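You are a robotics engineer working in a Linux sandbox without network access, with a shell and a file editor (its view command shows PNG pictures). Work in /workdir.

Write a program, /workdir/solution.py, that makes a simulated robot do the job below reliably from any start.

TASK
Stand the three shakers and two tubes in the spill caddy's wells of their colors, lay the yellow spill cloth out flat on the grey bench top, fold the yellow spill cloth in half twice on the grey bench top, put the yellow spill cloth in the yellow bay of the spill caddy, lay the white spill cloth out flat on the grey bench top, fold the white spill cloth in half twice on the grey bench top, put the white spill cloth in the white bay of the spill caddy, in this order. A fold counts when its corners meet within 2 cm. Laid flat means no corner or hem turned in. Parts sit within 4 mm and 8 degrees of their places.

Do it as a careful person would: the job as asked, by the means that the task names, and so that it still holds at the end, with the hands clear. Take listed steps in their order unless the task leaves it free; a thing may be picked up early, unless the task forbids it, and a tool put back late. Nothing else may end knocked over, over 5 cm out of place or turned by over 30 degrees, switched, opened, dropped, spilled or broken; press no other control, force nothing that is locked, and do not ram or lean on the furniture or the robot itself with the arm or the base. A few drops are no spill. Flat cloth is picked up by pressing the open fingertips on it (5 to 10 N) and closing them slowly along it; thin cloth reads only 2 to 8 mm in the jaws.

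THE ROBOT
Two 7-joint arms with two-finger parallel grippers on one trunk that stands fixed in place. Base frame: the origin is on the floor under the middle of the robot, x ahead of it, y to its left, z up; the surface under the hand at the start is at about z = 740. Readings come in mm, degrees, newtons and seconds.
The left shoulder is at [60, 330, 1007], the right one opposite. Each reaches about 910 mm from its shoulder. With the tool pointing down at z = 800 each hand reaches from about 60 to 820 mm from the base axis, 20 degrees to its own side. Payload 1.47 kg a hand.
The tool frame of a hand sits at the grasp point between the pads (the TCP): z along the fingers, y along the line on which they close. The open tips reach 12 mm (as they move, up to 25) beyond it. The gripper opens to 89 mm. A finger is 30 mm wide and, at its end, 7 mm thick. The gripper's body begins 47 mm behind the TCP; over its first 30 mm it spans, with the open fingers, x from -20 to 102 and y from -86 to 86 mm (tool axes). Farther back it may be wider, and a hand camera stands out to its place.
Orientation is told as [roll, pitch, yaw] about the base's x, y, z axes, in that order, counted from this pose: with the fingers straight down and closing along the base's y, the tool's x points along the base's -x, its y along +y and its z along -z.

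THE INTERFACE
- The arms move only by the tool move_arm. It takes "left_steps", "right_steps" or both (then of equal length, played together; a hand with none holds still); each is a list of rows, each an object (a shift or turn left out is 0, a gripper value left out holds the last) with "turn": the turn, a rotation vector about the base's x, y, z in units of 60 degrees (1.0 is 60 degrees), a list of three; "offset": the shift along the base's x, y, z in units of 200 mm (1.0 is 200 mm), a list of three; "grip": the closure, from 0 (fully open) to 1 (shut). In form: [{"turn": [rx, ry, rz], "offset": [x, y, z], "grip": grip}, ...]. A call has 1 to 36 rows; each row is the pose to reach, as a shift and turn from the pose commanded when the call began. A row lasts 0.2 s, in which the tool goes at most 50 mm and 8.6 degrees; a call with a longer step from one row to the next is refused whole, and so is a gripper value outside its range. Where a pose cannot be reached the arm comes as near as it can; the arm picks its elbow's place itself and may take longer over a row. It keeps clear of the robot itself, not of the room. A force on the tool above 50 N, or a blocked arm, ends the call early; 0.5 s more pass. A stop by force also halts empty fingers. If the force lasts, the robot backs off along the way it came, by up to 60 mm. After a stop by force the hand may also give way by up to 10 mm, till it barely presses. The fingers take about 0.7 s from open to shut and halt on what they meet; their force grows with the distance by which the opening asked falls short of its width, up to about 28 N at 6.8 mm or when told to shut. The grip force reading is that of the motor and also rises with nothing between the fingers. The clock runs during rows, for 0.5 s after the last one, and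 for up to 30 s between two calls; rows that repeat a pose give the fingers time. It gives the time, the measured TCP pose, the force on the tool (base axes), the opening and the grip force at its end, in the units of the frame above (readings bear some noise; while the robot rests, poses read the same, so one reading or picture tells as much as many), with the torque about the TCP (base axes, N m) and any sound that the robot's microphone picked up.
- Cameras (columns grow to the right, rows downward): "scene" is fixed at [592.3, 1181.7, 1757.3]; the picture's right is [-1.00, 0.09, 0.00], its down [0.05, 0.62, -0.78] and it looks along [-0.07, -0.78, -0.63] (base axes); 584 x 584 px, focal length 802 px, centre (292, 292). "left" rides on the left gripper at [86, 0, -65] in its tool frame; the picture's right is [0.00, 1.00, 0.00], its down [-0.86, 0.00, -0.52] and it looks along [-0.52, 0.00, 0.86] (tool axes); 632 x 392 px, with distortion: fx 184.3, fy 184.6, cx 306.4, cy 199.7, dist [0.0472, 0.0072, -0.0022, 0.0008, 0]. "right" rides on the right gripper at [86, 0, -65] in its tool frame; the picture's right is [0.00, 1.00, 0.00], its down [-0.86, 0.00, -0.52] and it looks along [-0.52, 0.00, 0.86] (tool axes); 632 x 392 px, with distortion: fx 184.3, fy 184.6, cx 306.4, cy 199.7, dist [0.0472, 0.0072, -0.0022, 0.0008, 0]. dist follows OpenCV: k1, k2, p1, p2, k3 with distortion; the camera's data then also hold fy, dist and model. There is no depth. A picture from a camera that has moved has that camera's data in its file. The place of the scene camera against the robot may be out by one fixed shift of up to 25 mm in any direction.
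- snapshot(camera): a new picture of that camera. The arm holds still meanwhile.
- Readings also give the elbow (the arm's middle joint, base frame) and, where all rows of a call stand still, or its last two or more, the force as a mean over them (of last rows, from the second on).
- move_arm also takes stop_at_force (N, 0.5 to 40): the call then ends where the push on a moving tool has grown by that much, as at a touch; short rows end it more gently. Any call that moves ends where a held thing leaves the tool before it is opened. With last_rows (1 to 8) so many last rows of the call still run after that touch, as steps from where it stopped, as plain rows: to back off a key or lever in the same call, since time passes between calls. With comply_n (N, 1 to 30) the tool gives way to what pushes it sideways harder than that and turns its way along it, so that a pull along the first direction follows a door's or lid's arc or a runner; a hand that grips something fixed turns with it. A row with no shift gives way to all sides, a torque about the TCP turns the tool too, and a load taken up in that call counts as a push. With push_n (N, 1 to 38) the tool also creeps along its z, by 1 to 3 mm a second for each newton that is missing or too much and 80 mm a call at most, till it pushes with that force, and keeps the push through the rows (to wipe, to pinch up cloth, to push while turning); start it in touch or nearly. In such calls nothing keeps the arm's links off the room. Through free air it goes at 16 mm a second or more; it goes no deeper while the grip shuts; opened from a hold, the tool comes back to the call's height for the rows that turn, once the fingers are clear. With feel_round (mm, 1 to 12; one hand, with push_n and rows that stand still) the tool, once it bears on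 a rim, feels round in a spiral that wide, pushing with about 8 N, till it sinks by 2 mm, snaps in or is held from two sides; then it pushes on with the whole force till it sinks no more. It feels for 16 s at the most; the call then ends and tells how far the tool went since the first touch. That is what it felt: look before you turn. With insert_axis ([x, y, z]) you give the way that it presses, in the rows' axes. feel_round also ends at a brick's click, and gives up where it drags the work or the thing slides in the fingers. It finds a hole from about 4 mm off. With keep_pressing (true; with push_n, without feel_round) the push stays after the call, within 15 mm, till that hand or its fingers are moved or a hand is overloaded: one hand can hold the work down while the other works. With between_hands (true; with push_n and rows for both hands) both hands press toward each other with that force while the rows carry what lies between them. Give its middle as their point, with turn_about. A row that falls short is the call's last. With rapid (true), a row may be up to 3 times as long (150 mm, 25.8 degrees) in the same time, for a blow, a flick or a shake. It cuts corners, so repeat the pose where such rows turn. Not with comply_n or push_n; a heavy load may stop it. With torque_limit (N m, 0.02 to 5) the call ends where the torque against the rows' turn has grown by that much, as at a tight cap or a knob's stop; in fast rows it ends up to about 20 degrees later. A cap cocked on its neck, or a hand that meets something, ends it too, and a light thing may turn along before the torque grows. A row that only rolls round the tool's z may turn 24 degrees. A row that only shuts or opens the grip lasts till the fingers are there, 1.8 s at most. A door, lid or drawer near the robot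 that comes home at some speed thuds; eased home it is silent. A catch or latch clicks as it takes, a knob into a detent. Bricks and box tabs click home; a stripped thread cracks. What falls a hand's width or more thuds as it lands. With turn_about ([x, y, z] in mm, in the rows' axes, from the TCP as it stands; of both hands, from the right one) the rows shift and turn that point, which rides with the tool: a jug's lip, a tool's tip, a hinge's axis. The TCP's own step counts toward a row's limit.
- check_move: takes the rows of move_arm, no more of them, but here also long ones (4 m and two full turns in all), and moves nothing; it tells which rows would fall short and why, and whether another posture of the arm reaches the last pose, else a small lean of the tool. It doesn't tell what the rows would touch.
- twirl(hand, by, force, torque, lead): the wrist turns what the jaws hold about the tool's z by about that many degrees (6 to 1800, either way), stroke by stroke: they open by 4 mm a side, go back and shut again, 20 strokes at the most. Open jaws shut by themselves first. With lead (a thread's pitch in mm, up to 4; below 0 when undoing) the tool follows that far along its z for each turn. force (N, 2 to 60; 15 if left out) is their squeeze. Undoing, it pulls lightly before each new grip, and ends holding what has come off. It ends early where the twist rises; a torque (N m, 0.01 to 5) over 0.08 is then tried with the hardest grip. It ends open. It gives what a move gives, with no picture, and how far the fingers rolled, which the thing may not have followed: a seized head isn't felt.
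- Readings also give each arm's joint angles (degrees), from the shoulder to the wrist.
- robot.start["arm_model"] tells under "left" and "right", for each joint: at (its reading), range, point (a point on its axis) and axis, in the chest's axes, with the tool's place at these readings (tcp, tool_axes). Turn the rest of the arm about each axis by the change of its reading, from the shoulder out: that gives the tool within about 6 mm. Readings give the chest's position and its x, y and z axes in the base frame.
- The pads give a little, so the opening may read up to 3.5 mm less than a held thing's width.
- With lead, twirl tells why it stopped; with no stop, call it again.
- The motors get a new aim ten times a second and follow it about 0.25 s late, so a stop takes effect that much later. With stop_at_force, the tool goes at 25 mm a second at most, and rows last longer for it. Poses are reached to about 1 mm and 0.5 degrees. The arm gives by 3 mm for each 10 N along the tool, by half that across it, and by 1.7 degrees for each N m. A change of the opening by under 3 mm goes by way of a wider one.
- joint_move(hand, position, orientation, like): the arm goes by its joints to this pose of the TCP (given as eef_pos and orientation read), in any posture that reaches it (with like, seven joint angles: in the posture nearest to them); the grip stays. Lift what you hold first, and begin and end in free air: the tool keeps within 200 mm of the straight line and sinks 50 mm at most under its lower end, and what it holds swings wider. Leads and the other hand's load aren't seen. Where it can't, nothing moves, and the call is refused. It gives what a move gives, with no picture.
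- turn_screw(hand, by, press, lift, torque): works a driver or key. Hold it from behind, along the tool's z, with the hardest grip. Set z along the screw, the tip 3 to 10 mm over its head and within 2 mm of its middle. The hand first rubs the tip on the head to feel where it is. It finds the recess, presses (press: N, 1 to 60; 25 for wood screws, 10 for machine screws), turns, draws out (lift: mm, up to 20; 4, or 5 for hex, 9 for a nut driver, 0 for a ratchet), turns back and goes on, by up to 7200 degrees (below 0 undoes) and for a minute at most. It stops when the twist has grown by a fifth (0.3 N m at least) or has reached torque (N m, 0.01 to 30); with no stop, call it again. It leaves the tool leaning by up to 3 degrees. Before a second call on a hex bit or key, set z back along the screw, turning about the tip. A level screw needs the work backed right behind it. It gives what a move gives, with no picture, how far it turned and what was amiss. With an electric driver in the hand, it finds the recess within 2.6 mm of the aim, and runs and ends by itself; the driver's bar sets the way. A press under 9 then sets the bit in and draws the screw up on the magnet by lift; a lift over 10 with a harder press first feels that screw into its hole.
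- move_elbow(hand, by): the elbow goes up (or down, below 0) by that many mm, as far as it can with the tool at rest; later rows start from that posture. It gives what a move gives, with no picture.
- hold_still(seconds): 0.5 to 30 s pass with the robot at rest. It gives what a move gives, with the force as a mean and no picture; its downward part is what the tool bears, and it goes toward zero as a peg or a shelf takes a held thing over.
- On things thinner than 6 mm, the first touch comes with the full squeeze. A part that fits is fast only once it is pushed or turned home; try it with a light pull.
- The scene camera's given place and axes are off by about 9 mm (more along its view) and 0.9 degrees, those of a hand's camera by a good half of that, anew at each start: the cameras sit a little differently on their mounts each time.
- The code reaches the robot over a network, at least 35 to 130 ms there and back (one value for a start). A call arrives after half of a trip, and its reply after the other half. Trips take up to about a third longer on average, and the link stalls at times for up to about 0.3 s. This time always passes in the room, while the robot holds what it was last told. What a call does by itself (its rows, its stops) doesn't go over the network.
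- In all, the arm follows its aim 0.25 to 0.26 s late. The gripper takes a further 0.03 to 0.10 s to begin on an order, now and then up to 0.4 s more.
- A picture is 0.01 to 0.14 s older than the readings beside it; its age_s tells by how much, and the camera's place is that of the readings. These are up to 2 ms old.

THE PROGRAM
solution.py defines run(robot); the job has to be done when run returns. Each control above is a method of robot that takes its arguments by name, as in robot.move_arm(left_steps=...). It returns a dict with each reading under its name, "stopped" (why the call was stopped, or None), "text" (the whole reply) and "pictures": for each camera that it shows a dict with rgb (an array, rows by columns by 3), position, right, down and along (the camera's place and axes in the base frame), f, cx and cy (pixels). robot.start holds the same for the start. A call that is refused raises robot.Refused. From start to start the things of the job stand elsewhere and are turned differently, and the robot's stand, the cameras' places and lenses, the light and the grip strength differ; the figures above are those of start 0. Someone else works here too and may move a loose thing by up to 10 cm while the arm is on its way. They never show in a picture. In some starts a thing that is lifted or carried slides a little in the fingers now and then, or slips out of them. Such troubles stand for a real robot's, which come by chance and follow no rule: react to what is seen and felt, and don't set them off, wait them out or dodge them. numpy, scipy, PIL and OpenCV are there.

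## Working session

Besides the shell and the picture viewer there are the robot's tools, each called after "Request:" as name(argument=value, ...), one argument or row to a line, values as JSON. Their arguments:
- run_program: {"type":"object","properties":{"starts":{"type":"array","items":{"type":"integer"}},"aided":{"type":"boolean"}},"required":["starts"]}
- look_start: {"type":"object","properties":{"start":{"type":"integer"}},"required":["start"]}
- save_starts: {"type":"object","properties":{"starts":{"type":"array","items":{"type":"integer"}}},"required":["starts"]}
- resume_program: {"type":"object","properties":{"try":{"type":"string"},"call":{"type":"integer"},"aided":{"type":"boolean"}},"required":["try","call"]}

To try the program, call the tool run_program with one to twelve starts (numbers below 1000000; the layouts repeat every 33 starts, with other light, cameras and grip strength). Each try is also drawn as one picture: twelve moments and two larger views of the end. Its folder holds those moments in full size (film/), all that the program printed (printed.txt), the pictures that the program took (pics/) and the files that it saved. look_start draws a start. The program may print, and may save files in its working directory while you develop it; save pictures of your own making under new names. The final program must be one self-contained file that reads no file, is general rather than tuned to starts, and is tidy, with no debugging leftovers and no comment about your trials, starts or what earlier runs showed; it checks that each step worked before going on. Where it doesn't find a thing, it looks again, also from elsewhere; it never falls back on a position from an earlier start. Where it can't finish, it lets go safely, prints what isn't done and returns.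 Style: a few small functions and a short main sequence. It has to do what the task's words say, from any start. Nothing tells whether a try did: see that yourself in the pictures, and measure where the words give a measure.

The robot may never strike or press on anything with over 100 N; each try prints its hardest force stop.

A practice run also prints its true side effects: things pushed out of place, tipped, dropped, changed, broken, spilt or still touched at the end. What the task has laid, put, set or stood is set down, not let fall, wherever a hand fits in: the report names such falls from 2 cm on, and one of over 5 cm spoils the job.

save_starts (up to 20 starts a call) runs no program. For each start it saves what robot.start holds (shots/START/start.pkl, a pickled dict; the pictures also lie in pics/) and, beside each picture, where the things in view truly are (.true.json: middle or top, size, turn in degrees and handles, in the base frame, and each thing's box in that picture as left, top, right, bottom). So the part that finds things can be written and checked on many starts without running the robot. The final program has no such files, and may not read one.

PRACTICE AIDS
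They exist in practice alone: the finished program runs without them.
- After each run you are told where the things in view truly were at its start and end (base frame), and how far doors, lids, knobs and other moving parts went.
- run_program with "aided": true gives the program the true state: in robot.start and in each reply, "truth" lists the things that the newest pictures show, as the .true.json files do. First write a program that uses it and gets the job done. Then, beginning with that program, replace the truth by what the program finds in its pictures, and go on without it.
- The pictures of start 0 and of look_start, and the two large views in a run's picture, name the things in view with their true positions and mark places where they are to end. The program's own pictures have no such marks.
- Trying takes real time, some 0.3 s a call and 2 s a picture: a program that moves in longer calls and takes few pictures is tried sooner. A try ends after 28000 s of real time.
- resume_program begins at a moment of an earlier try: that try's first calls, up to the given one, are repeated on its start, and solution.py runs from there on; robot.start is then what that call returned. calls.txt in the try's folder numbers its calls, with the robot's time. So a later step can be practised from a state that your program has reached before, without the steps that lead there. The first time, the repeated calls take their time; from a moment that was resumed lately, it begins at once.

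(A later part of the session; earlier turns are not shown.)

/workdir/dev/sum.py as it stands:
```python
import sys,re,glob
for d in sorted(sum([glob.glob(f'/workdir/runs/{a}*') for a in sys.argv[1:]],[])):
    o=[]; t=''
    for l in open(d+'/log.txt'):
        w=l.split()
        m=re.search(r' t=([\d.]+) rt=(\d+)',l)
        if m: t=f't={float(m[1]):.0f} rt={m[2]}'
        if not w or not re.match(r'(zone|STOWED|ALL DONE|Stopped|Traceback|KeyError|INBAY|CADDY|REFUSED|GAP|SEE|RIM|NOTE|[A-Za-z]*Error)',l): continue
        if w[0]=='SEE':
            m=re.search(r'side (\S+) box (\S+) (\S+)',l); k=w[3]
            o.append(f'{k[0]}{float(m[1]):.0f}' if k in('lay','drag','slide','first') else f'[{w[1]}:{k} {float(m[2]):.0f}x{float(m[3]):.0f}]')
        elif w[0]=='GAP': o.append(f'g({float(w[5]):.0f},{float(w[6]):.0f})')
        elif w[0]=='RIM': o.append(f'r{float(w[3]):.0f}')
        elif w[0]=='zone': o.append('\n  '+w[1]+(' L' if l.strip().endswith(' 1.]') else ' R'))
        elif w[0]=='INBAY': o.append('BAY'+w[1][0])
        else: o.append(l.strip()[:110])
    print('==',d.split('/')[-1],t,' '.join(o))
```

Request:
run_program(
  starts=[244,265,268,273,276,281,283,284,285,287,290,292],
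)

```text
start 244: the program ran to its end; ended at 3409 s after 1440 calls; force stops 0; side effects: spill cloth white is still touched; picture: runs/024_start244/film.png
truly, at the start (base frame, mm): spill caddy middle [470.0, -356.0, 756.0], turned 113.0 degrees; orange acid neutralizer shaker middle [502.0, 87.0, 787.0], turned -62.0 degrees; blue base neutralizer shaker middle [815.0, -33.0, 787.0], turned -26.0 degrees; purple absorbent shaker middle [529.0, -29.0, 787.0], turned -75.0 degrees; black waste bag tube middle [722.0, -66.0, 780.0], turned -99.0 degrees; green test strip tube middle [446.0, -139.0, 780.0], turned -15.0 degrees; yellow spill cloth middle [725.0, 347.0, 759.0]; grey bench top top [599.0, -98.0, 740.0], turned -90.0 degrees; yellow bay of the spill caddy top [565.0, -349.0, 744.0], turned 113.0 degrees; white spill cloth middle [527.0, 409.0, 758.0]; white bay of the spill caddy top [398.0, -418.0, 744.0], turned 113.0 degrees
truly, at the end (base frame, mm): spill caddy middle [469.0, -356.0, 756.0], turned 113.0 degrees; orange acid neutralizer shaker middle [566.0, -216.0, 791.0], turned -94.0 degrees; blue base neutralizer shaker middle [494.0, -245.0, 791.0], turned -36.0 degrees; purple absorbent shaker middle [422.0, -275.0, 791.0], turned -114.0 degrees; black waste bag tube middle [358.0, -303.0, 784.0], turned -55.0 degrees; green test strip tube middle [298.0, -326.0, 784.0], turned 5.0 degrees; yellow spill cloth middle [568.0, -348.0, 757.0]; grey bench top top [599.0, -98.0, 740.0], turned -90.0 degrees; yellow bay of the spill caddy top [564.0, -349.0, 744.0], turned 113.0 degrees; white spill cloth middle [465.0, 50.0, 750.0]; white bay of the spill caddy top [397.0, -418.0, 744.0], turned 113.0 degrees

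start 265: the program ran to its end; ended at 3326 s after 1431 calls; force stops 0; side effects: none; picture: runs/024_start265/film.png
truly, at the start (base frame, mm): spill caddy middle [487.0, -545.0, 756.0], turned 67.0 degrees; orange acid neutralizer shaker middle [589.0, -301.0, 787.0], turned -82.0 degrees; blue base neutralizer shaker middle [688.0, -77.0, 787.0], turned -118.0 degrees; purple absorbent shaker middle [495.0, -252.0, 787.0], turned 179.0 degrees; black waste bag tube middle [407.0, -109.0, 780.0], turned -158.0 degrees; green test strip tube middle [774.0, -21.0, 780.0], turned -148.0 degrees; yellow spill cloth middle [726.0, 147.0, 759.0]; grey bench top top [599.0, -298.0, 740.0], turned -90.0 degrees; yellow bay of the spill caddy top [558.0, -607.0, 744.0], turned 67.0 degrees; white spill cloth middle [576.0, 238.0, 758.0]; white bay of the spill caddy top [392.0, -538.0, 744.0], turned 67.0 degrees
truly, at the end (base frame, mm): spill caddy middle [486.0, -545.0, 756.0], turned 68.0 degrees; orange acid neutralizer shaker middle [654.0, -515.0, 791.0], turned -99.0 degrees; blue base neutralizer shaker middle [582.0, -485.0, 791.0], turned -134.0 degrees; green test strip tube middle [386.0, -404.0, 784.0], turned 131.0 degrees; yellow spill cloth middle [564.0, -605.0, 757.0]; grey bench top top [599.0, -298.0, 740.0], turned -90.0 degrees; white spill cloth middle [542.0, 9.0, 750.0]; white bay of the spill caddy top [392.0, -538.0, 744.0], turned 68.0 degrees

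start 268: the program ran to its end; ended at 828 s after 387 calls; force stops 0; side effects: none; picture: runs/024_start268/film.png
truly, at the start (base frame, mm): spill caddy middle [653.0, -389.0, 756.0], turned -117.0 degrees; orange acid neutralizer shaker middle [685.0, 158.0, 787.0], turned 5.0 degrees; blue base neutralizer shaker middle [450.0, -45.0, 787.0], turned 22.0 degrees; purple absorbent shaker middle [773.0, 19.0, 787.0], turned -150.0 degrees; black waste bag tube middle [602.0, 104.0, 780.0], turned 6.0 degrees; green test strip tube middle [621.0, -121.0, 780.0], turned -99.0 degrees; yellow spill cloth middle [776.0, 297.0, 759.0]; grey bench top top [649.0, -148.0, 740.0], turned -90.0 degrees; yellow bay of the spill caddy top [587.0, -321.0, 744.0], turned -117.0 degrees; white spill cloth middle [574.0, 363.0, 759.0]; white bay of the spill caddy top [747.0, -403.0, 744.0], turned -117.0 degrees
truly, at the end (base frame, mm): spill caddy middle [652.0, -388.0, 756.0], turned -117.0 degrees; orange acid neutralizer shaker middle [481.0, -403.0, 791.0], turned -43.0 degrees; blue base neutralizer shaker middle [550.0, -439.0, 791.0], turned -26.0 degrees; purple absorbent shaker middle [620.0, -474.0, 791.0], turned 154.0 degrees; black waste bag tube middle [682.0, -506.0, 784.0], turned -48.0 degrees; green test strip tube middle [740.0, -537.0, 784.0], turned -136.0 degrees; yellow spill cloth middle [590.0, -317.0, 757.0]; grey bench top top [649.0, -148.0, 740.0], turned -90.0 degrees; yellow bay of the spill caddy top [585.0, -320.0, 744.0], turned -117.0 degrees; white spill cloth middle [743.0, -389.0, 756.0]; white bay of the spill caddy top [745.0, -402.0, 744.0], turned -117.0 degrees; folded teal scrub top middle [479.0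, 638.0, 769.0], turned -89.0 degrees; folded teal scrub top middle [486.0, 641.0, 749.0], turned -91.0 degrees

start 273: the program ran to its end; ended at 1912 s after 834 calls; force stops 0; side effects: none; picture: runs/024_start273/film.png
truly, at the start (base frame, mm): spill caddy middle [444.0, -239.0, 756.0], turned -20.0 degrees; orange acid neutralizer shaker middle [726.0, -111.0, 787.0], turned -172.0 degrees; blue base neutralizer shaker middle [814.0, -157.0, 787.0], turned 173.0 degrees; purple absorbent shaker middle [701.0, 121.0, 787.0], turned -4.0 degrees; black waste bag tube middle [581.0, 146.0, 780.0], turned -168.0 degrees; green test strip tube middle [670.0, 14.0, 780.0], turned 179.0 degrees; yellow spill cloth middle [726.0, 248.0, 759.0]; grey bench top top [599.0, -198.0, 740.0], turned -90.0 degrees; yellow bay of the spill caddy top [385.0, -312.0, 744.0], turned -20.0 degrees; white spill cloth middle [576.0, 338.0, 758.0]; white bay of the spill caddy top [448.0, -144.0, 744.0], turned -20.0 degrees; folded teal scrub top middle [428.0, 588.0, 769.0], turned -89.0 degrees
truly, at the end (base frame, mm): spill caddy middle [444.0, -239.0, 756.0], turned -20.0 degrees; orange acid neutralizer shaker middle [480.0, -405.0, 791.0], turned 160.0 degrees; blue base neutralizer shaker middle [507.0, -332.0, 791.0], turned 69.0 degrees; purple absorbent shaker middle [534.0, -259.0, 791.0], turned -136.0 degrees; black waste bag tube middle [558.0, -194.0, 784.0], turned 166.0 degrees; green test strip tube middle [581.0, -134.0, 784.0], turned -173.0 degrees; yellow spill cloth middle [383.0, -306.0, 757.0]; grey bench top top [599.0, -198.0, 740.0], turned -90.0 degrees; yellow bay of the spill caddy top [385.0, -313.0,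 744.0], turned -20.0 degrees; white spill cloth middle [454.0, -136.0, 756.0]; white bay of the spill caddy top [447.0, -144.0, 744.0], turned -20.0 degrees; folded teal scrub top middle [428.0, 588.0, 769.0], turned -89.0 degrees; folded teal scrub top middle [435.0, 591.0, 749.0], turned -91.0 degrees

start 276: the program ran to its end; ended at 3130 s after 1343 calls; force stops 0; side effects: none; picture: runs/024_start276/film.png
truly, at the start (base frame, mm): spill caddy middle [491.0, -574.0, 756.0], turned 123.0 degrees; orange acid neutralizer shaker middle [709.0, -31.0, 787.0], turned -109.0 degrees; blue base neutralizer shaker middle [505.0, -119.0, 787.0], turned 57.0 degrees; purple absorbent shaker middle [685.0, -194.0, 787.0], turned 55.0 degrees; black waste bag tube middle [542.0, -319.0, 780.0], turned 15.0 degrees; green test strip tube middle [691.0, -104.0, 780.0], turned 75.0 degrees; yellow spill cloth middle [726.0, 197.0, 759.0]; grey bench top top [599.0, -248.0, 740.0], turned -90.0 degrees; yellow bay of the spill caddy top [583.0, -551.0, 744.0], turned 123.0 degrees; white spill cloth middle [529.0, 247.0, 758.0]; white bay of the spill caddy top [432.0, -648.0, 744.0], turned 123.0 degrees
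truly, at the end (base frame, mm): spill caddy middle [491.0, -574.0, 756.0], turned 123.0 degrees; orange acid neutralizer shaker middle [562.0, -419.0, 791.0], turned -115.0 degrees; blue base neutralizer shaker middle [496.0, -461.0, 791.0], turned 15.0 degrees; purple absorbent shaker middle [430.0, -503.0, 791.0], turned 17.0 degrees; black waste bag tube middle [372.0, -541.0, 784.0], turned -19.0 degrees; green test strip tube middle [318.0, -576.0, 784.0], turned 155.0 degrees; yellow spill cloth middle [590.0, -552.0, 756.0]; grey bench top top [599.0, -248.0, 740.0], turned -90.0 degrees; yellow bay of the spill caddy top [583.0, -551.0, 744.0], turned 123.0 degrees; white spill cloth middle [442.0, -648.0, 757.0]; white bay of the spill caddy top [432.0, -648.0, 744.0], turned 123.0 degrees; folded teal scrub top middle [428.0, 538.0, 769.0], turned -89.0 degrees; folded teal scrub top middle [435.0, 541.0, 749.0], turned -91.0 degrees

start 281: the program ran to its end; ended at 1458 s after 655 calls; force stops 0; side effects: none; picture: runs/024_start281/film.png
truly, at the start (base frame, mm): spill caddy middle [612.0, -367.0, 756.0], turned -179.0 degrees; orange acid neutralizer shaker middle [904.0, -89.0, 787.0], turned 132.0 degrees; blue base neutralizer shaker middle [554.0, 129.0, 787.0], turned -155.0 degrees; purple absorbent shaker middle [596.0, -97.0, 787.0], turned -40.0 degrees; black waste bag tube middle [573.0, 34.0, 780.0], turned 17.0 degrees; green test strip tube middle [698.0, -18.0, 780.0], turned -147.0 degrees; yellow spill cloth middle [776.0, 297.0, 759.0]; grey bench top top [649.0, -148.0, 740.0], turned -90.0 degrees; yellow bay of the spill caddy top [641.0, -276.0, 744.0], turned -179.0 degrees; white spill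 cloth middle [626.0, 388.0, 758.0]; white bay of the spill caddy top [643.0, -456.0, 744.0], turned -179.0 degrees
truly, at the end (base frame, mm): spill caddy middle [611.0, -366.0, 756.0], turned -180.0 degrees; orange acid neutralizer shaker middle [517.0, -224.0, 791.0], turned 174.0 degrees; blue base neutralizer shaker middle [518.0, -302.0, 791.0], turned -135.0 degrees; purple absorbent shaker middle [518.0, -379.0, 791.0], turned -70.0 degrees; black waste bag tube middle [519.0, -449.0, 784.0], turned -1.0 degrees; green test strip tube middle [520.0, -513.0, 784.0], turned 136.0 degrees; yellow spill cloth middle [632.0, -265.0, 756.0]; grey bench top top [649.0, -148.0, 740.0], turned -90.0 degrees; yellow bay of the spill caddy top [640.0, -276.0, 744.0], turned -180.0 degrees; white spill cloth middle [645.0, -451.0, 757.0]; white bay of the spill caddy top [641.0, -456.0, 744.0], turned -180.0 degrees; folded teal scrub top middle [479.0, 638.0, 769.0], turned -89.0 degrees; folded teal scrub top middle [486.0, 641.0, 749.0], turned -91.0 degrees

start 283: the program ran to its end; ended at 1231 s after 549 calls; force stops 0; side effects: none; picture: runs/024_start283/film.png
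truly, at the start (base frame, mm): spill caddy middle [591.0, -349.0, 756.0], turned 160.0 degrees; orange acid neutralizer shaker middle [628.0, 329.0, 787.0], turned 107.0 degrees; blue base neutralizer shaker middle [465.0, -33.0, 787.0], turned -139.0 degrees; purple absorbent shaker middle [809.0, 6.0, 787.0], turned 94.0 degrees; black waste bag tube middle [708.0, -66.0, 780.0], turned 49.0 degrees; green test strip tube middle [621.0, 179.0, 780.0], turned 78.0 degrees; yellow spill cloth middle [775.0, 397.0, 759.0]; grey bench top top [649.0, -48.0, 740.0], turned -90.0 degrees; yellow bay of the spill caddy top [650.0, -275.0, 744.0], turned 160.0 degrees; white spill cloth middle [576.0, 478.0, 758.0]; white bay of the spill caddy top [588.0, -444.0, 744.0], turned 160.0 degrees
truly, at the end (base frame, mm): spill caddy middle [590.0, -349.0, 756.0], turned 160.0 degrees; orange acid neutralizer shaker middle [553.0, -183.0, 791.0], turned 84.0 degrees; blue base neutralizer shaker middle [525.0, -256.0, 791.0], turned -166.0 degrees; purple absorbent shaker middle [500.0, -328.0, 791.0], turned 145.0 degrees; black waste bag tube middle [474.0, -394.0, 784.0], turned 62.0 degrees; green test strip tube middle [453.0, -454.0, 784.0], turned 28.0 degrees; yellow spill cloth middle [642.0, -264.0, 756.0]; grey bench top top [649.0, -48.0, 740.0], turned -90.0 degrees; yellow bay of the spill caddy top [649.0, -275.0, 744.0], turned 160.0 degrees; white spill cloth middle [593.0, -441.0, 756.0]; white bay of the spill caddy top [587.0, -444.0, 744.0], turned 160.0 degrees; folded teal scrub top middle [478.0, 738.0, 769.0], turned -89.0 degrees; folded teal scrub top middle [485.0, 741.0, 749.0], turned -91.0 degrees

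start 284: the program ran to its end; ended at 3420 s after 1442 calls; force stops 0; side effects: spill cloth white is still touched; picture: runs/024_start284/film.png
truly, at the start (base frame, mm): spill caddy middle [571.0, -628.0, 756.0], turned 105.0 degrees; orange acid neutralizer shaker middle [430.0, -75.0, 787.0], turned -29.0 degrees; blue base neutralizer shaker middle [591.0, -275.0, 787.0], turned -129.0 degrees; purple absorbent shaker middle [390.0, -253.0, 787.0], turned -24.0 degrees; black waste bag tube middle [722.0, -395.0, 780.0], turned -100.0 degrees; green test strip tube middle [516.0, -347.0, 780.0], turned 148.0 degrees; yellow spill cloth middle [726.0, 147.0, 759.0]; grey bench top top [599.0, -298.0, 740.0], turned -90.0 degrees; yellow bay of the spill caddy top [666.0, -634.0, 744.0], turned 105.0 degrees; white spill cloth middle [576.0, 238.0, 758.0]; white bay of the spill caddy top [492.0, -680.0, 744.0], turned 105.0 degrees
truly, at the end (base frame, mm): spill caddy middle [569.0, -627.0, 756.0], turned 105.0 degrees; orange acid neutralizer shaker middle [684.0, -501.0, 791.0], turned -78.0 degrees; blue base neutralizer shaker middle [609.0, -521.0, 791.0], turned -140.0 degrees; purple absorbent shaker middle [534.0, -540.0, 791.0], turned -61.0 degrees; black waste bag tube middle [466.0, -559.0, 784.0], turned -138.0 degrees; green test strip tube middle [404.0, -575.0, 784.0], turned -155.0 degrees; yellow spill cloth middle [671.0, -623.0, 756.0]; grey bench top top [599.0, -298.0, 740.0], turned -90.0 degrees; white spill cloth middle [485.0, 24.0, 747.0]; folded teal scrub top middle [429.0, 488.0, 769.0], turned -89.0 degrees; folded teal scrub top middle [436.0, 491.0, 749.0], turned -91.0 degrees

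start 285: the program ran to its end; ended at 3260 s after 1340 calls; force stops 0; side effects: none; picture: runs/024_start285/film.png
truly, at the start (base frame, mm): spill caddy middle [584.0, -456.0, 756.0], turned -174.0 degrees; orange acid neutralizer shaker middle [733.0, -159.0, 787.0], turned -134.0 degrees; blue base neutralizer shaker middle [591.0, -75.0, 787.0], turned 89.0 degrees; purple absorbent shaker middle [651.0, 98.0, 787.0], turned -177.0 degrees; black waste bag tube middle [671.0, 13.0, 780.0], turned 128.0 degrees; green test strip tube middle [665.0, -108.0, 780.0], turned 48.0 degrees; yellow spill cloth middle [775.0, 297.0, 759.0]; grey bench top top [649.0, -148.0, 740.0], turned -90.0 degrees; yellow bay of the spill caddy top [605.0, -364.0, 744.0], turned -174.0 degrees; white spill cloth middle [626.0, 388.0, 758.0]; white bay of the spill caddy top [623.0, -543.0, 744.0], turned -174.0 degrees
truly, at the end (base frame, mm): spill caddy middle [582.0, -456.0, 756.0], turned -175.0 degrees; orange acid neutralizer shaker middle [477.0, -320.0, 791.0], turned 152.0 degrees; blue base neutralizer shaker middle [483.0, -399.0, 791.0], turned 69.0 degrees; purple absorbent shaker middle [491.0, -475.0, 791.0], turned 54.0 degrees; black waste bag tube middle [497.0, -545.0, 784.0], turned 43.0 degrees; green test strip tube middle [503.0, -609.0, 784.0], turned -65.0 degrees; yellow spill cloth middle [599.0, -354.0, 756.0]; grey bench top top [649.0, -148.0, 740.0], turned -90.0 degrees; yellow bay of the spill caddy top [604.0, -364.0, 744.0], turned -175.0 degrees; white spill cloth middle [513.0, -49.0, 752.0]; white bay of the spill caddy top [620.0, -543.0, 744.0], turned -175.0 degrees

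start 287: the program ran to its end; ended at 3324 s after 1424 calls; force stops 0; side effects: spill cloth yellow is still touched; picture: runs/024_start287/film.png
truly, at the start (base frame, mm): spill caddy middle [640.0, -447.0, 756.0], turned 90.0 degrees; orange acid neutralizer shaker middle [615.0, 159.0, 787.0], turned 101.0 degrees; blue base neutralizer shaker middle [535.0, -240.0, 787.0], turned -167.0 degrees; purple absorbent shaker middle [702.0, -87.0, 787.0], turned -49.0 degrees; black waste bag tube middle [603.0, -167.0, 780.0], turned -113.0 degrees; green test strip tube middle [541.0, -128.0, 780.0], turned 76.0 degrees; yellow spill cloth middle [775.0, 297.0, 759.0]; grey bench top top [649.0, -148.0, 740.0], turned -90.0 degrees; yellow bay of the spill caddy top [730.0, -477.0, 744.0], turned 90.0 degrees; white spill cloth middle [626.0, 388.0, 758.0]; white bay of the spill caddy top [550.0, -477.0, 744.0], turned 90.0 degrees
truly, at the end (base frame, mm): spill caddy middle [638.0, -448.0, 756.0], turned 90.0 degrees; orange acid neutralizer shaker middle [781.0, -356.0, 791.0], turned 59.0 degrees; blue base neutralizer shaker middle [703.0, -355.0, 791.0], turned 165.0 degrees; purple absorbent shaker middle [626.0, -355.0, 791.0], turned -72.0 degrees; black waste bag tube middle [557.0, -357.0, 784.0], turned -69.0 degrees; green test strip tube middle [491.0, -356.0, 784.0], turned 81.0 degrees; yellow spill cloth middle [739.0, -487.0, 756.0]; grey bench top top [649.0, -148.0, 740.0], turned -90.0 degrees; yellow bay of the spill caddy top [728.0, -478.0, 744.0], turned 90.0 degrees; white spill cloth middle [626.0, 388.0, 758.0]; white bay of the spill caddy top [548.0, -478.0, 744.0], turned 90.0 degrees; folded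 teal scrub top middle [478.0, 638.0, 769.0], turned -89.0 degrees; folded teal scrub top middle [485.0, 641.0, 749.0], turned -91.0 degrees

start 290: the program ran to its end; ended at 1507 s after 683 calls; force stops 0; side effects: none; picture: runs/024_start290/film.png
truly, at the start (base frame, mm): spill caddy middle [616.0, -309.0, 756.0], turned 70.0 degrees; orange acid neutralizer shaker middle [434.0, -10.0, 787.0], turned 60.0 degrees; blue base neutralizer shaker middle [634.0, 67.0, 787.0], turned -103.0 degrees; purple absorbent shaker middle [607.0, 259.0, 787.0], turned 178.0 degrees; black waste bag tube middle [727.0, 152.0, 780.0], turned 31.0 degrees; green test strip tube middle [705.0, 86.0, 780.0], turned 55.0 degrees; yellow spill cloth middle [775.0, 397.0, 759.0]; grey bench top top [649.0, -48.0, 740.0], turned -90.0 degrees; yellow bay of the spill caddy top [690.0, -368.0, 744.0], turned 70.0 degrees; white spill cloth middle [559.0, 485.0, 759.0]; white bay of the spill caddy top [522.0, -306.0, 744.0], turned 70.0 degrees
truly, at the end (base frame, mm): spill caddy middle [616.0, -309.0, 756.0], turned 70.0 degrees; orange acid neutralizer shaker middle [782.0, -272.0, 791.0], turned 23.0 degrees; blue base neutralizer shaker middle [709.0, -246.0, 791.0], turned -130.0 degrees; purple absorbent shaker middle [636.0, -218.0, 791.0], turned 127.0 degrees; black waste bag tube middle [571.0, -194.0, 784.0], turned -138.0 degrees; green test strip tube middle [510.0, -172.0, 784.0], turned 12.0 degrees; yellow spill cloth middle [699.0, -377.0, 756.0]; grey bench top top [649.0, -48.0, 740.0], turned -90.0 degrees; yellow bay of the spill caddy top [690.0, -368.0, 744.0], turned 70.0 degrees; white spill cloth middle [514.0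, -310.0, 756.0]; white bay of the spill caddy top [521.0, -306.0, 744.0], turned 70.0 degrees; folded teal scrub top middle [478.0, 738.0, 769.0], turned -89.0 degrees; folded teal scrub top middle [485.0, 741.0, 749.0], turned -91.0 degrees

start 292: the program ran to its end; ended at 915 s after 415 calls; force stops 0; side effects: none; picture: runs/024_start292/film.png
truly, at the start (base frame, mm): spill caddy middle [628.0, -209.0, 756.0], turned 97.0 degrees; orange acid neutralizer shaker middle [481.0, 122.0, 787.0], turned 15.0 degrees; blue base neutralizer shaker middle [580.0, 99.0, 787.0], turned -103.0 degrees; purple absorbent shaker middle [742.0, 66.0, 787.0], turned -162.0 degrees; black waste bag tube middle [592.0, 249.0, 780.0], turned 46.0 degrees; green test strip tube middle [679.0, 137.0, 780.0], turned -180.0 degrees; yellow spill cloth middle [725.0, 347.0, 759.0]; grey bench top top [599.0, -98.0, 740.0], turned -90.0 degrees; yellow bay of the spill caddy top [721.0, -227.0, 744.0], turned 97.0 degrees; white spill cloth middle [576.0, 438.0, 758.0]; white bay of the spill caddy top [543.0, -251.0, 744.0], turned 97.0 degrees
truly, at the end (base frame, mm): spill caddy middle [628.0, -210.0, 756.0], turned 98.0 degrees; orange acid neutralizer shaker middle [759.0, -100.0, 791.0], turned -11.0 degrees; blue base neutralizer shaker middle [681.0, -110.0, 791.0], turned -108.0 degrees; purple absorbent shaker middle [603.0, -120.0, 791.0], turned 159.0 degrees; black waste bag tube middle [534.0, -129.0, 784.0], turned 21.0 degrees; green test strip tube middle [470.0, -137.0, 784.0], turned 154.0 degrees; yellow spill cloth middle [726.0, -224.0, 756.0]; grey bench top top [599.0, -98.0, 740.0], turned -90.0 degrees; yellow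 bay of the spill caddy top [721.0, -228.0, 744.0], turned 98.0 degrees; white spill cloth middle [536.0, -267.0, 756.0]; white bay of the spill caddy top [543.0, -251.0, 744.0], turned 98.0 degrees; folded teal scrub top middle [428.0, 688.0, 769.0], turned -89.0 degrees; folded teal scrub top middle [435.0, 691.0, 749.0], turned -91.0 degrees
```

```bash
cd /workdir; python3 dev/sum.py 024 | cut -c1-2400
```

```text
== 024_start244 t=3409 rt=4617 
  yellow R f146 s214 l241 l241 [4:fold1 258x130] g(-3,-1) g(9,-1) r10 [5:fold2 132x130] g(3,4) r12 BAYT g(8,1) STOWED yellow 
  white R f152 s164 l235 l243 [10:fold1 254x130] g(-2,-2) g(6,-1) r9 [11:fold2 130x128] g(14,3) r12 BAYT g(25,-1) 
  white R f159 l169 l237 l233 l243 [17:fold1 254x129] g(-2,0) g(4,-2) r14 [18:fold2 128x128] g(22,4) r12 [19:even 130x128] g(17,-1) r14 [20:even 134x126] g(14,-1) r15 BAYT g(21,-1) 
  white R f169 l170 l224 l244 [25:fold1 256x129] g(-2,-1) g(4,-2) r9 [26:fold2 134x127] g(10,1) r13 BAYT g(24,-1) 
  white R f178 l150 d162 l155 l162 l171 l148 l162 l184 l236 l241 [38:fold1 267x124] [39:fold1 267x126] l244 l241 [42:fold1 270x123] [43:fold1 270x123] l241 l243 [46:fold1 272x126] [47:fold1 272x125] l244 [49:fold1 278x130] [50:fold1 278x130] l241 l241 [53:fold1 272x125] [54:fold1 272x126] l245 [56:fold1 258x129] g(-1,-1) g(34,-10) [57:fold1 258x129] l164 l190 l157 l176 l188 l245 [64:fold1 252x129] g(-2,0) g(0,-2) r16 [65:fold2 133x127] g(26,0) 
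  white R f127 d218 l244 [69:fold1 259x128] g(-2,2) g(14,-0) [70:fold1 259x128] l173 l172 l147 l174 l240 l241 [77:fold1 261x123] g(-2,1) g(32,-0) [78:fold1 261x124] l242 [80:fold1 257x128] g(-2,-1) g(44,-12) [81:fold1 257x128] l244 [83:fold1 254x127] g(-2,-2) g(46,-8) [84:fold1 254x127] l244 Traceback (most recent call last): KeyError: 'time is up' Stopped, because 'time is up'. Not done: the white cloth. yError('time is up') KeyError: 'time is up'
== 024_start265 t=3326 rt=4642 NOTE blind strip_off 
  yellow R f146 s185 l186 l243 [4:fold1 256x128] g(-2,-2) g(9,-0) r9 [5:fold2 134x128] g(14,3) r11 BAYT g(20,-1) 
  yellow R f178 l239 l241 [9:fold1 252x129] g(-2,-1) g(4,-1) r13 [10:fold2 132x128] g(24,6) r11 [11:even 134x133] g(16,-1) r11 BAYT g(28,-2) 
  yellow R f147 d164 l201 l170 l178 l225 l239 l243 l244 [21:fold1 270x130] [22:fold1 270x130] l242 [24:fold1 260x129] g(-2,-1) g(14,-0) [25:fold1 260x129] l186 l232 l241 l241 [30:fold1 260x128] g(-1,1) g(12,-2) r8 [31:fold2 139x128] g(37,17) 
  yellow R f131 d158 d154 l179 l242 [37:fold1 254x127] g(-1,-1) g(3,-1) r15 [38:fold2 133x128] g(19,2) r11 [39:even 132x131] g(18,-1) r13 [40:even 133x132] g(17,-2) r12 BAYT g(20,-1) 
  yellow R f143 l208 l241 l240 l235 l239 l242 [48:fold1 252x129] g(-2,-2) g(2,-1) r9 [49:fold2 133x130] g(11,6) r11 BAYT g(24,8) 
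  yellow R f150 l182 l212 l243 l242 [55:fold1 254x128] g(-3,-1) g(2,-1) r9 [56:fold2 132x128] g(12,0) r12 BAYT g(23,-2) 
  yellow R f144 d160 l152 s152 l173 l242 [63:fold1 270x165] [64:fold1 272x166] l236 l240 l240 l238 l241 [70:fold1 259x129] g(-3,-2) g(12,-0) r9 [71:fold2 135x130] g(7,2) r9 BAYT g(12,-1) STOWED yellow 
  white R f137 s168 l162 l190 Traceback (most recent call last): KeyError: 'time is up' Stopped, because 'time is up'. Not done: the white cloth. yError('time is up') KeyError: 'time is up'
== 024_start268 t=828 rt=1154 
  yellow R f151 s168 l161 l166 l168 l175 l210 l244 [8:fold1 260x129] g(-3,-1) g(10,-1) r8 [9:fold2 136x128] g(8,8) r10 BAYT g(16,2) STOWED yellow 
  white R f147 s167 l242 [13:fold1 257x128] g(-1,3) g(7,-0) r8 [14:fold2 134x127] g(6,3) r11 BAYT g(14,0) STOWED white ALL DONE
== 024_start273 t=1912 rt=2714 
  yellow R f155 s170 l174 l244 [4:fold1 258x128] g(-3,-2) g(10,-2) r8 [5:fold2 136x128] g(16,4) r10 [6:even 136x130] g(14,-2) r11 BAYT g(18,0) 
  yellow R f169 l190 l214 l241 [11:fold1 254x129] g(-2,-0) g(3,-0) r15 [12:fold2 133x133] g(31,0) 
  yellow R f130 d170 l184 l200 l239 l244 [19:fold1 258x129] g(-2,-1) g(11,-0) r8 [20:fold2 136x129] g(10,5) r10 BAYT g(22,8) 
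  yellow R f159 l150 l165 s160 l170 l241 l240 l238 l240 [30:fold1 259x128] g(-3,-1) g(10,-2) r9 [31:fold2 131x130] g(2,5) r10 BAYT g(2,5) STOWED yellow 
  white L f149 s166 d162 l203 l242 [37:fold1 253x129] g(-1,-1) g(1,-1) r8 [38:fold2 129x127] g(18,7) r11 [39:even 131x129] g(11,0) r14 BAYT g(-2,13) STOWED white ALL DONE
== 024_start276 t=3130 rt=4257 NOTE blind strip_off 
  yellow R f151 s182 l187 l244 [4:fold1 254x128] g(-2,-2) g(4,-2) r8 [5:fold2 130x129] g(14,4) r11 BAYT g(31,-1) 
  yellow R f164 l214 l238 l242 [10:fold1 258x130] g(-3,-0) g(10,-2) r9 [11:fold2 134x128] g(10,5) r10 BAYT g(21,-0) 
  yellow R f152 l171 l238 l240 [16:fold1 253x130] g(-2,-2) g(2,-2) r13 [17:fold2 132x127] g(11,5) r12 BAYT g(22,-1) 
  yellow R f157 d156 l178 l181 l243 [23:fold1 262x128] g(-3,0) g(12,-2) [24:fold1 262x128] l229 l238 l240 l238 l238 l240 l242 l240 [33:fold1 254x128] g(-2,-2) g(1,-2) r16 [34:fold2 132x127] g(17,5) r11 [35:even 132x130] g(14,0) r12 BAYT g(38,-1) 
  yellow R f146 d176 d180 l239 l228 l240 l243 [43:fold1 254x128] g(-2,0) g(3,-2) r8 [44:fold2 135x127] g(8,6) r11 BAYT g(17,-0) STOWED yellow 
  white R f160 s159 l163 l208 l243 [50:fold1 252x130] g(-0,0) g(4,-1) r16 [51:fold2 129x128] g(22,4) r11 [52:even 129x129] g(21,4) r11 [53:even 130x130] g(19,1) 
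  white R f125 d178 l186 l187 l229 l232 l242 [61:fold1 262x134] g(-2,2) g(23,-1) [62:fold1 262x134] l176 l180 l247 [66:fold1 258x130] g(-2,-1) g(9,-1) r8 [67:fold2 134x126] g(12,8) r9 BAYT g(16,-0) STOWED white ALL DONE
== 024_start281 t=1458 rt=2026 
  yellow R f146 s213 l240 l240 l241 [5:fold1 269x126] [6:fold1 269x126] l235 l230 l240 l234 l240 l239 l239 l238 l240 [16:fold1 259x130] g(-2,-1) g(10,-1) r10 [17:fold2 134x128] g(10,6) r12 BAYT g(12,2) STOWED yellow 
  white R f129 s165 l155 l217 l229 l234 l242 l240 l240 l243 l244 l239 l244 l244 [32:fold1 256x129] g(-3,-1) g(4,-2) r9 [33:fold2 134x129] g(10,0) r10 BAYT g(12,2) STOWED white ALL DONE
== 024_start283 t=1231 rt=1800 
  yellow R f151 s167 l163 l205 l190 l243 [6:fold1 259x130] g(-2,-1) g(10,-2) r10 [7:fold2 133x128] g(8,6) r12 BAYT g(2,2) STOWED yellow 
  white R f145 s163 l170 l242 l243 [13:fold1 256x130] g(-3,-1) g(3,-2) r9 [14:fold2 132x127] g(9,5) r10 BAYT g(23,-1) 
  white R f160 l214 l241 l242 l218 l237 l242 [22:fold1 252x129] g(-1,-1) g(4,-1) r9 [23:fold2 132x128] g(8,8) r12 BAYT g(17,-0) STOWED white ALL DONE
== 024_start284 t=3420 rt=4643 NOTE caddy seen at [ 566.9 -611.1  105. ] [ 570.2 -626.5  105. ] 
  yellow R f150 s231 l241 [3:fold1 254x129] g(0,-1) g(5,-1) r8 [4:fold2 132x130] g(10,6) r12 BAYT g(16,-1) STOWED yellow 
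  white R f138 s164 l151 l187 l225 l242 [11:fold1 254x129] g(-2,-1) g(5,-1) r8 [12:fold2 132x127] g(11,3) r11 BAYT g(29,-0) 
  white R f154 l135 l154 l238 l241 [18:fold1 271x127] [19:fold1 271x127] l244 [21:fold1 264x131] g(-2,2) g(7,-2) r8 [22:fold2 141x131] g(-2,6) r10 BAYT g(19,42) 
  white R f152 d133 l183 l226 l242 [28:fold1 260x129] g(-3,-1) g(14,-1) [29:fold1 260x129] l159 l170 l183 l171 l193 l180 l182 l186 l223 l244 l236 l241 [42:fold1 257x128] g(-2,-1) g(18,-0) [43:fold1 257x128] l244 [45:fold1 254x127] g(-2,-1) g(35,0) [46:fold1 253x127] l244 [48:fold1 255x125] g(-2,-1) g(38,-2) [49:fold1 255x126] l242 [51:fold1 256x126] g(-1,-1) g(47,1) [52:fold1 255x126] l238 l242 l241 [56:fold1 251x131] g(-3,-1) g(2,-1) r15 [57:fold2 131x128] g(22,2) r11 [58:even 133x131] g(18,-1) r14 [59:even 135x131] g(20,-1) 
  white R f126 d160 d155 d136 d179 l217 l240 l242 [68:fold1 258x125] g(-2,3) g(30,-3) [69:fold1 258x124] l244 [71:fold1 266x128] [72:fold1 266x127] l139 l171 l242 l241 [77:fold1 254x128] g(-2,-1) g(4,-1) r7 [78:fold2 130x128] g(14,2) r11 BAYT g(30,-2) 
  white R f163 d166 l241 [82:fold1 252x127] g(-1,1) g(35,-2) [83:fold1 252x126] Traceback (most recent call last): KeyError: 'time is up' Stopped, because 'time is up'. Not done: the white cloth. yError('time is up') KeyError: 'time is up'
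== 024_start285 t=3260 rt=4674 
  yellow R f154 s185 l154 l178 l219 l240 l243 [7:fold1 271x126] [8:fold1 270x126] l242 l241 [11:fold1 255x131] g(6,-2) g(-1,-3) r10 [12:fold2 132x132] g(24,-1) r11 [13:even 141x132] g(20,-2) r11 [14:even 137x136] g(23,-2) 
  yellow R f132 d179 l234 l240 l241 l243 [21:fold1 254x129] g(-3,-2) g(5,-2) r8 [22:fold2 132x129] g(14,1) r10 BAYT g(12,1) STOWED yellow 
  white R f145 s165 l158 l230 l233 l240 l235 l240 [31:fold1 260x131] g(-2,-1) g(11,-1) r7 [32:fold2 136x130] g(22,22) 
  white R f129 d179 l162 l155 d138 d166 l175 l181 l204 l239 l240 l222 l241 [46:fold1 252x129] g(-2,-2) g(5,-1) r16 [47:fold2 132x129] g(22,2) r11 [48:even 133x131] g(17,2) r11 [49:even 133x131] g(20,0) 
  white R f127 d166 l226 l152 l179 l176 l176 l223 l240 l234 l245 [61:fold1 256x129] g(-4,-0) g(9,-1) r8 [62:fold2 133x130] g(16,2) r12 BAYT g(28,-1) 
  white R f136 d181 l240 l240 l204 l194 l240 l227 l238 l238 l238 l229 l234 l242 l239 l228 l156 Traceback (most recent call last): KeyError: 'time is up' Stopped, because 'time is up'. Not done: the white cloth. yError('time is up') KeyError: 'time is up'
== 024_start287 t=3324 rt=4647 
  yellow R f144 s167 l164 l224 l233 l244 [6:fold1 272x127] [7:fold1 273x127] l244 l241 [10:fold1 262x128] g(-3,0) g(21,-2) [11:fold1 262x129] l242 l239 l237 l243 l241 [17:fold1 262x131] g(-3,-1) g(9,-3) r11 [18:fold2 135x131] g(8,16) r12 [19:even 134x132] g(6,18) r12 [20:even 134x132] g(4,14) r13 BAYT g(7,16) 
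  yellow R f178 l164 l181 l241 l241 l240 l243 [28:fold1 256x128] g(-3,1) g(5,-1) r8 [29:fold2 136x129] g(8,2) r11 BAYT g(32,18) 
  yellow R f177 l171 l242 [33:fold1 256x130] g(-1,1) g(6,-1) r9 [34:fold2 134x128] g(14,2) r12 BAYT g(25,-0) 
  yellow R f163 l156 l198 l198 l201 l241 [41:fold1 251x133] g(-3,-1) g(-1,-2) r7 [42:fold2 158x148] 
  yellow R f143 d190 l241 l237 l241 [48:fold1 268x126] [49:fold1 269x127] l244 l242 [52:fold1 272x128] [53:fold1 272x129] l242 l240 l242 [57:fold1 255x129] g(-2,-1) g(6,-1) r8 [58:fold2 136x129] g(32,8) 
  yellow R f129 d167 l245 [62:fold1 258x130] g(-3,-1) g(8,-1) r8 [63:fold2 134x129] g(10,2) r11 BAYT g(23,-0) 
  yellow R f181 l186 l215 l241 l241 l243 [70:fold1 254x130] g(-3,-2) g(2,-1) r15 [71:fold2 133x130] g(26,-1) r11 [72:even 133x131] g(22,-2) r12 [73:even 135x132] g(23,-2) 
  yellow R f129 d200 l225 l244 [78:fold1 256x129] g(-2,-2) g(5,-2) r9 [79:fold2 134x132] g(12,6) r9 BAYT Traceback (most recent call last): KeyError: 'time is up' Stopped, because 'time is up'. Not done: the yellow cloth, the white cloth. yError('time is up') KeyError: 'time is up'
== 024_start290 t=1507 rt=2050 
  yellow R f148 s181 l161 l156 l161 l154 l163 l160 l157 l191 l241 l240 l241 l235 l239 [15:fold1 254x126] g(-2,-0) g(-2,-2) r8 [16:fold2 140x133] g(33,-13) 
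  yellow R f131 d174 l224 l240 l241 l241 [23:fold1 256x130] g(-2,-1) g(10,-0) r9 [24:fold2 134x130] g(9,3) r12 BAYT g(15,8) STOWED yellow 
  white R f142 s171 l242 [28:fold1 255x130] g(-1,-1) g(5,-1) r9 [29:fold2 130x129] g(6,2) r12 BAYT g(6,-1) STOWED white ALL DONE
== 024_start292 t=915 rt=1279 
  yellow R f148 s214 l239 l243 [4:fold1 255x129] g(-1,-1) g(4,-1) r8 [5:fold2 134x130] g(11,4) r10 BAYT g(13,-1) STOWED yellow 
  white L f128 s168 d173 d156 d163 l220 l241 l241 l241 [15:fold1 254x130] g(-2,-2) g(4,-1) r8 [16:fold2 130x128] g(14,5) r11 [17:even 131x130] g(13,2) r10 BAYT g(-2,8) STOWED white ALL DONE
```

```bash
cd /workdir; cat dev/bays.py; grep -h "^bay" runs/024_*/log.txt | wc -l; python3 - <<'E'
import re,glob
for d in sorted(glob.glob('runs/024_start*')):
    L=[l for l in open(d+'/log.txt') if re.match('bay|GAP|CADDY|RIM',l)]
    for i,l in enumerate(L):
        if l.startswith('bay') and i+1<len(L):
            g=[x for x in L[:i] if x.startswith('GAP')][-1].split(); w=l.split(); n=L[i+1].split()
            print(d[-3:],g[1],g[5:7],'->',n[5:7],'d %.0f'%(float(n[8])-float(g[8])),w[1],'q',w[5],l[l.index('['):].strip(), 'MOVED' if L[i-1].startswith('CADDY') else '')
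E
```

```text
"""bays.py run scale starts...: for each stow: pack close-up, bay view, bay close-up"""
import sys,glob,cv2,numpy as np
sys.path.insert(0,'/workdir/dev'); from mont import mont
run,scale=sys.argv[1],float(sys.argv[2]); T=[]
for s in sys.argv[3:]:
    F=sorted(glob.glob(f'/workdir/runs/{run}_start{s}/s_*.png'),key=lambda f:int(f.split('/s_')[1].split('_')[0]))
    for i,f in enumerate(F):
        if f.endswith('_bay.png'):
            a,b,c=(cv2.imread(x) for x in F[i-2:i+1]); l=np.vstack([cv2.resize(x,(130,130)) for x in (a,c)]); im=np.hstack([l,cv2.resize(b,(260,260))])
            cv2.putText(im,f'{s}:{i}',(135,12),0,.45,(255,255,255),1); T.append(im)
cv2.imwrite('/workdir/dev/view/a.png',mont(T,4,scale)); print(len(T))
42
244 fold2 ['2.9', '4.1'] -> ['8.3', '1.1'] d 3 -90 q -135 [ 493.9 -319.6  901.9 -112.5    0.     0. ] 
244 fold2 ['13.7', '2.9'] -> ['25.1', '-0.7'] d 11 -90 q -135 [ 328.2 -388.1  901.5 -112.7    0.     0. ] 
244 even ['14.3', '-0.7'] -> ['20.9', '-0.7'] d 7 -90 q -135 [ 331.7 -390.6  892.6 -112.4    0.     0. ] 
244 fold2 ['9.5', '1.1'] -> ['24.5', '-0.7'] d 15 -90 q -135 [ 325.8 -387.2  906.4 -112.8    0.     0. ] 
265 fold2 ['14.3', '2.9'] -> ['20.3', '-1.3'] d 6 -90 q -45 [ 486.5 -636.4  903.1  -67.5    0.    -0. ] 
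265 even ['15.5', '-1.3'] -> ['28.1', '-2.5'] d 13 -90 q -45 [ 487.9 -636.1  900.2  -67.5    0.    -0. ] 
265 even ['16.7', '-2.5'] -> ['19.7', '-1.3'] d 3 -90 q -45 [ 490.7 -634.8  894.2  -67.5    0.    -0. ] 
265 fold2 ['11.3', '5.9'] -> ['23.9', '7.7'] d 12 -90 q -45 [ 487.7 -636.2  901.   -67.5    0.    -0. ] 
265 fold2 ['11.9', '0.5'] -> ['22.7', '-1.9'] d 11 -90 q -45 [ 487.  -636.5  902.5  -67.5    0.    -0. ] 
265 fold2 ['7.1', '2.3'] -> ['11.9', '-1.3'] d 4 -90 q -45 [ 485.6 -637.   905.   -67.5    0.    -0. ] 
268 fold2 ['8.3', '7.7'] -> ['16.1', '2.3'] d 5 -90 q 135 [ 510.5 -343.   906.7  -72.3    0.     0. ] 
268 fold2 ['6.5', '2.9'] -> ['14.3', '0.5'] d 7 -90 q -135 [ 765.  -474.7  903.4   17.8    9.9   -1. ] 
273 even ['13.7', '-1.9'] -> ['17.9', '0.5'] d 4 -90 q 135 [ 416.3 -382.1  902.4   24.8    0.     0. ] 
273 fold2 ['10.1', '5.3'] -> ['21.5', '7.7'] d 11 -90 q 135 [ 419.2 -383.9  906.    25.5    0.     0. ] 
273 fold2 ['1.7', '4.7'] -> ['2.3', '5.3'] d 1 -90 q 135 [ 416.8 -383.1  903.9   24.8    0.     0. ] 
273 even ['11.3', '0.5'] -> ['-1.9', '13.1'] d 2 90 q 45 [ 379.7 -174.   896.6  114.7    0.     0. ] 
276 fold2 ['13.7', '4.1'] -> ['31.1', '-0.7'] d 17 -90 q -135 [ 509.6 -534.9  901.5 -102.4    0.     0. ] 
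276 fold2 ['10.1', '5.3'] -> ['20.9', '-0.1'] d 9 -90 q -135 [ 507.  -534.4  906.8 -102.4    0.     0. ] 
276 fold2 ['11.3', '4.7'] -> ['21.5', '-0.7'] d 9 -90 q -135 [ 508.6 -534.6  903.6 -102.3    0.     0. ] 
276 even ['14.3', '0.5'] -> ['38.3', '-0.7'] d 24 -90 q -135 [ 510.4 -535.   899.4 -102.3    0.     0. ] 
276 fold2 ['8.3', '5.9'] -> ['16.7', '-0.1'] d 6 -90 q -135 [ 508.4 -534.9  903.7 -102.3    0.     0. ] 
276 fold2 ['12.5', '7.7'] -> ['16.1', '-0.1'] d 1 -90 q -135 [ 355.  -631.7  908.  -102.4    0.     0. ] 
281 fold2 ['9.5', '6.5'] -> ['12.5', '2.3'] d 1 -90 q -45 [ 695.8 -329.5  903.7   45.4    0.     0. ] 
281 fold2 ['9.5', '0.5'] -> ['12.5', '1.7'] d 3 -90 q -135 [ 586.3 -512.2  907.8  -44.6    0.    -0. ] 
283 fold2 ['8.3', '6.5'] -> ['2.3', '2.3'] d -7 -90 q -45 [ 682.2 -344.2  904.6   24.9    0.     0. ] 
283 fold2 ['8.9', '5.3'] -> ['23.3', '-0.7'] d 13 -90 q -135 [ 517.6 -475.6  904.2  -65.1    0.    -0. ] 
283 fold2 ['8.3', '7.7'] -> ['16.7', '-0.1'] d 5 -90 q -135 [ 519.5 -474.7  899.4  -65.2    0.    -0. ] 
284 fold2 ['10.1', '6.5'] -> ['15.5', '-0.7'] d 4 -90 q -45 [ 627.2 -697.6  900.7  -30.     0.    -0. ] 
284 fold2 ['10.7', '2.9'] -> ['29.3', '-0.1'] d 18 -90 q -135 [ 424.2 -640.6  902.9 -120.2    0.     0. ] 
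284 fold2 ['-1.9', '5.9'] -> ['19.1', '41.9'] d 40 -90 q -135 [ 425.  -640.4  902.3 -120.3    0.     0. ] 
284 fold2 ['13.7', '1.7'] -> ['30.5', '-1.9'] d 17 -90 q -135 [ 423.7 -640.   904.4 -120.2    0.     0. ] 
285 fold2 ['14.3', '1.1'] -> ['11.9', '1.1'] d -2 -90 q -45 [ 663.4 -412.4  905.7   50.2    0.    -0. ] 
285 fold2 ['15.5', '2.3'] -> ['27.5', '-0.7'] d 12 -90 q -135 [ 564.8 -601.3  908.3  -39.8    9.4   -3.5] 
287 even ['3.5', '13.7'] -> ['7.1', '16.1'] d 4 -90 q -135 [ 665.1 -422.5  900.3 -134.9   19.5   -4.3] 
287 fold2 ['8.3', '2.3'] -> ['32.3', '18.5'] d 29 -90 q -135 [ 664.8 -421.6  901.9 -134.9   19.5   -4.3] 
287 fold2 ['13.7', '2.3'] -> ['25.1', '-0.1'] d 11 -90 q -135 [ 665.2 -422.2  901.1 -134.9   19.5   -4.3] 
287 fold2 ['9.5', '1.7'] -> ['23.3', '-0.1'] d 14 -90 q -135 [ 664.2 -421.3  903.7 -134.9   19.5   -4.3] 
290 fold2 ['8.9', '2.9'] -> ['14.9', '7.7'] d 7 -90 q -135 [ 657.5 -297.3  905.7 -155.4    0.     0. ] 
290 fold2 ['6.5', '2.3'] -> ['5.9', '-0.7'] d -1 -90 q 135 [ 590.1 -273.8  901.6  114.6    0.     0. ] 
292 fold2 ['10.7', '3.5'] -> ['13.1', '-0.7'] d 2 -90 q -135 [ 654.7 -180.5  905.6 -127.4    9.9    1.5] 
292 even ['13.1', '2.3'] -> ['-1.9', '8.3'] d -5 90 q 135 [ 589.  -191.2  900.8  -37.5    0.     0. ] 
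```

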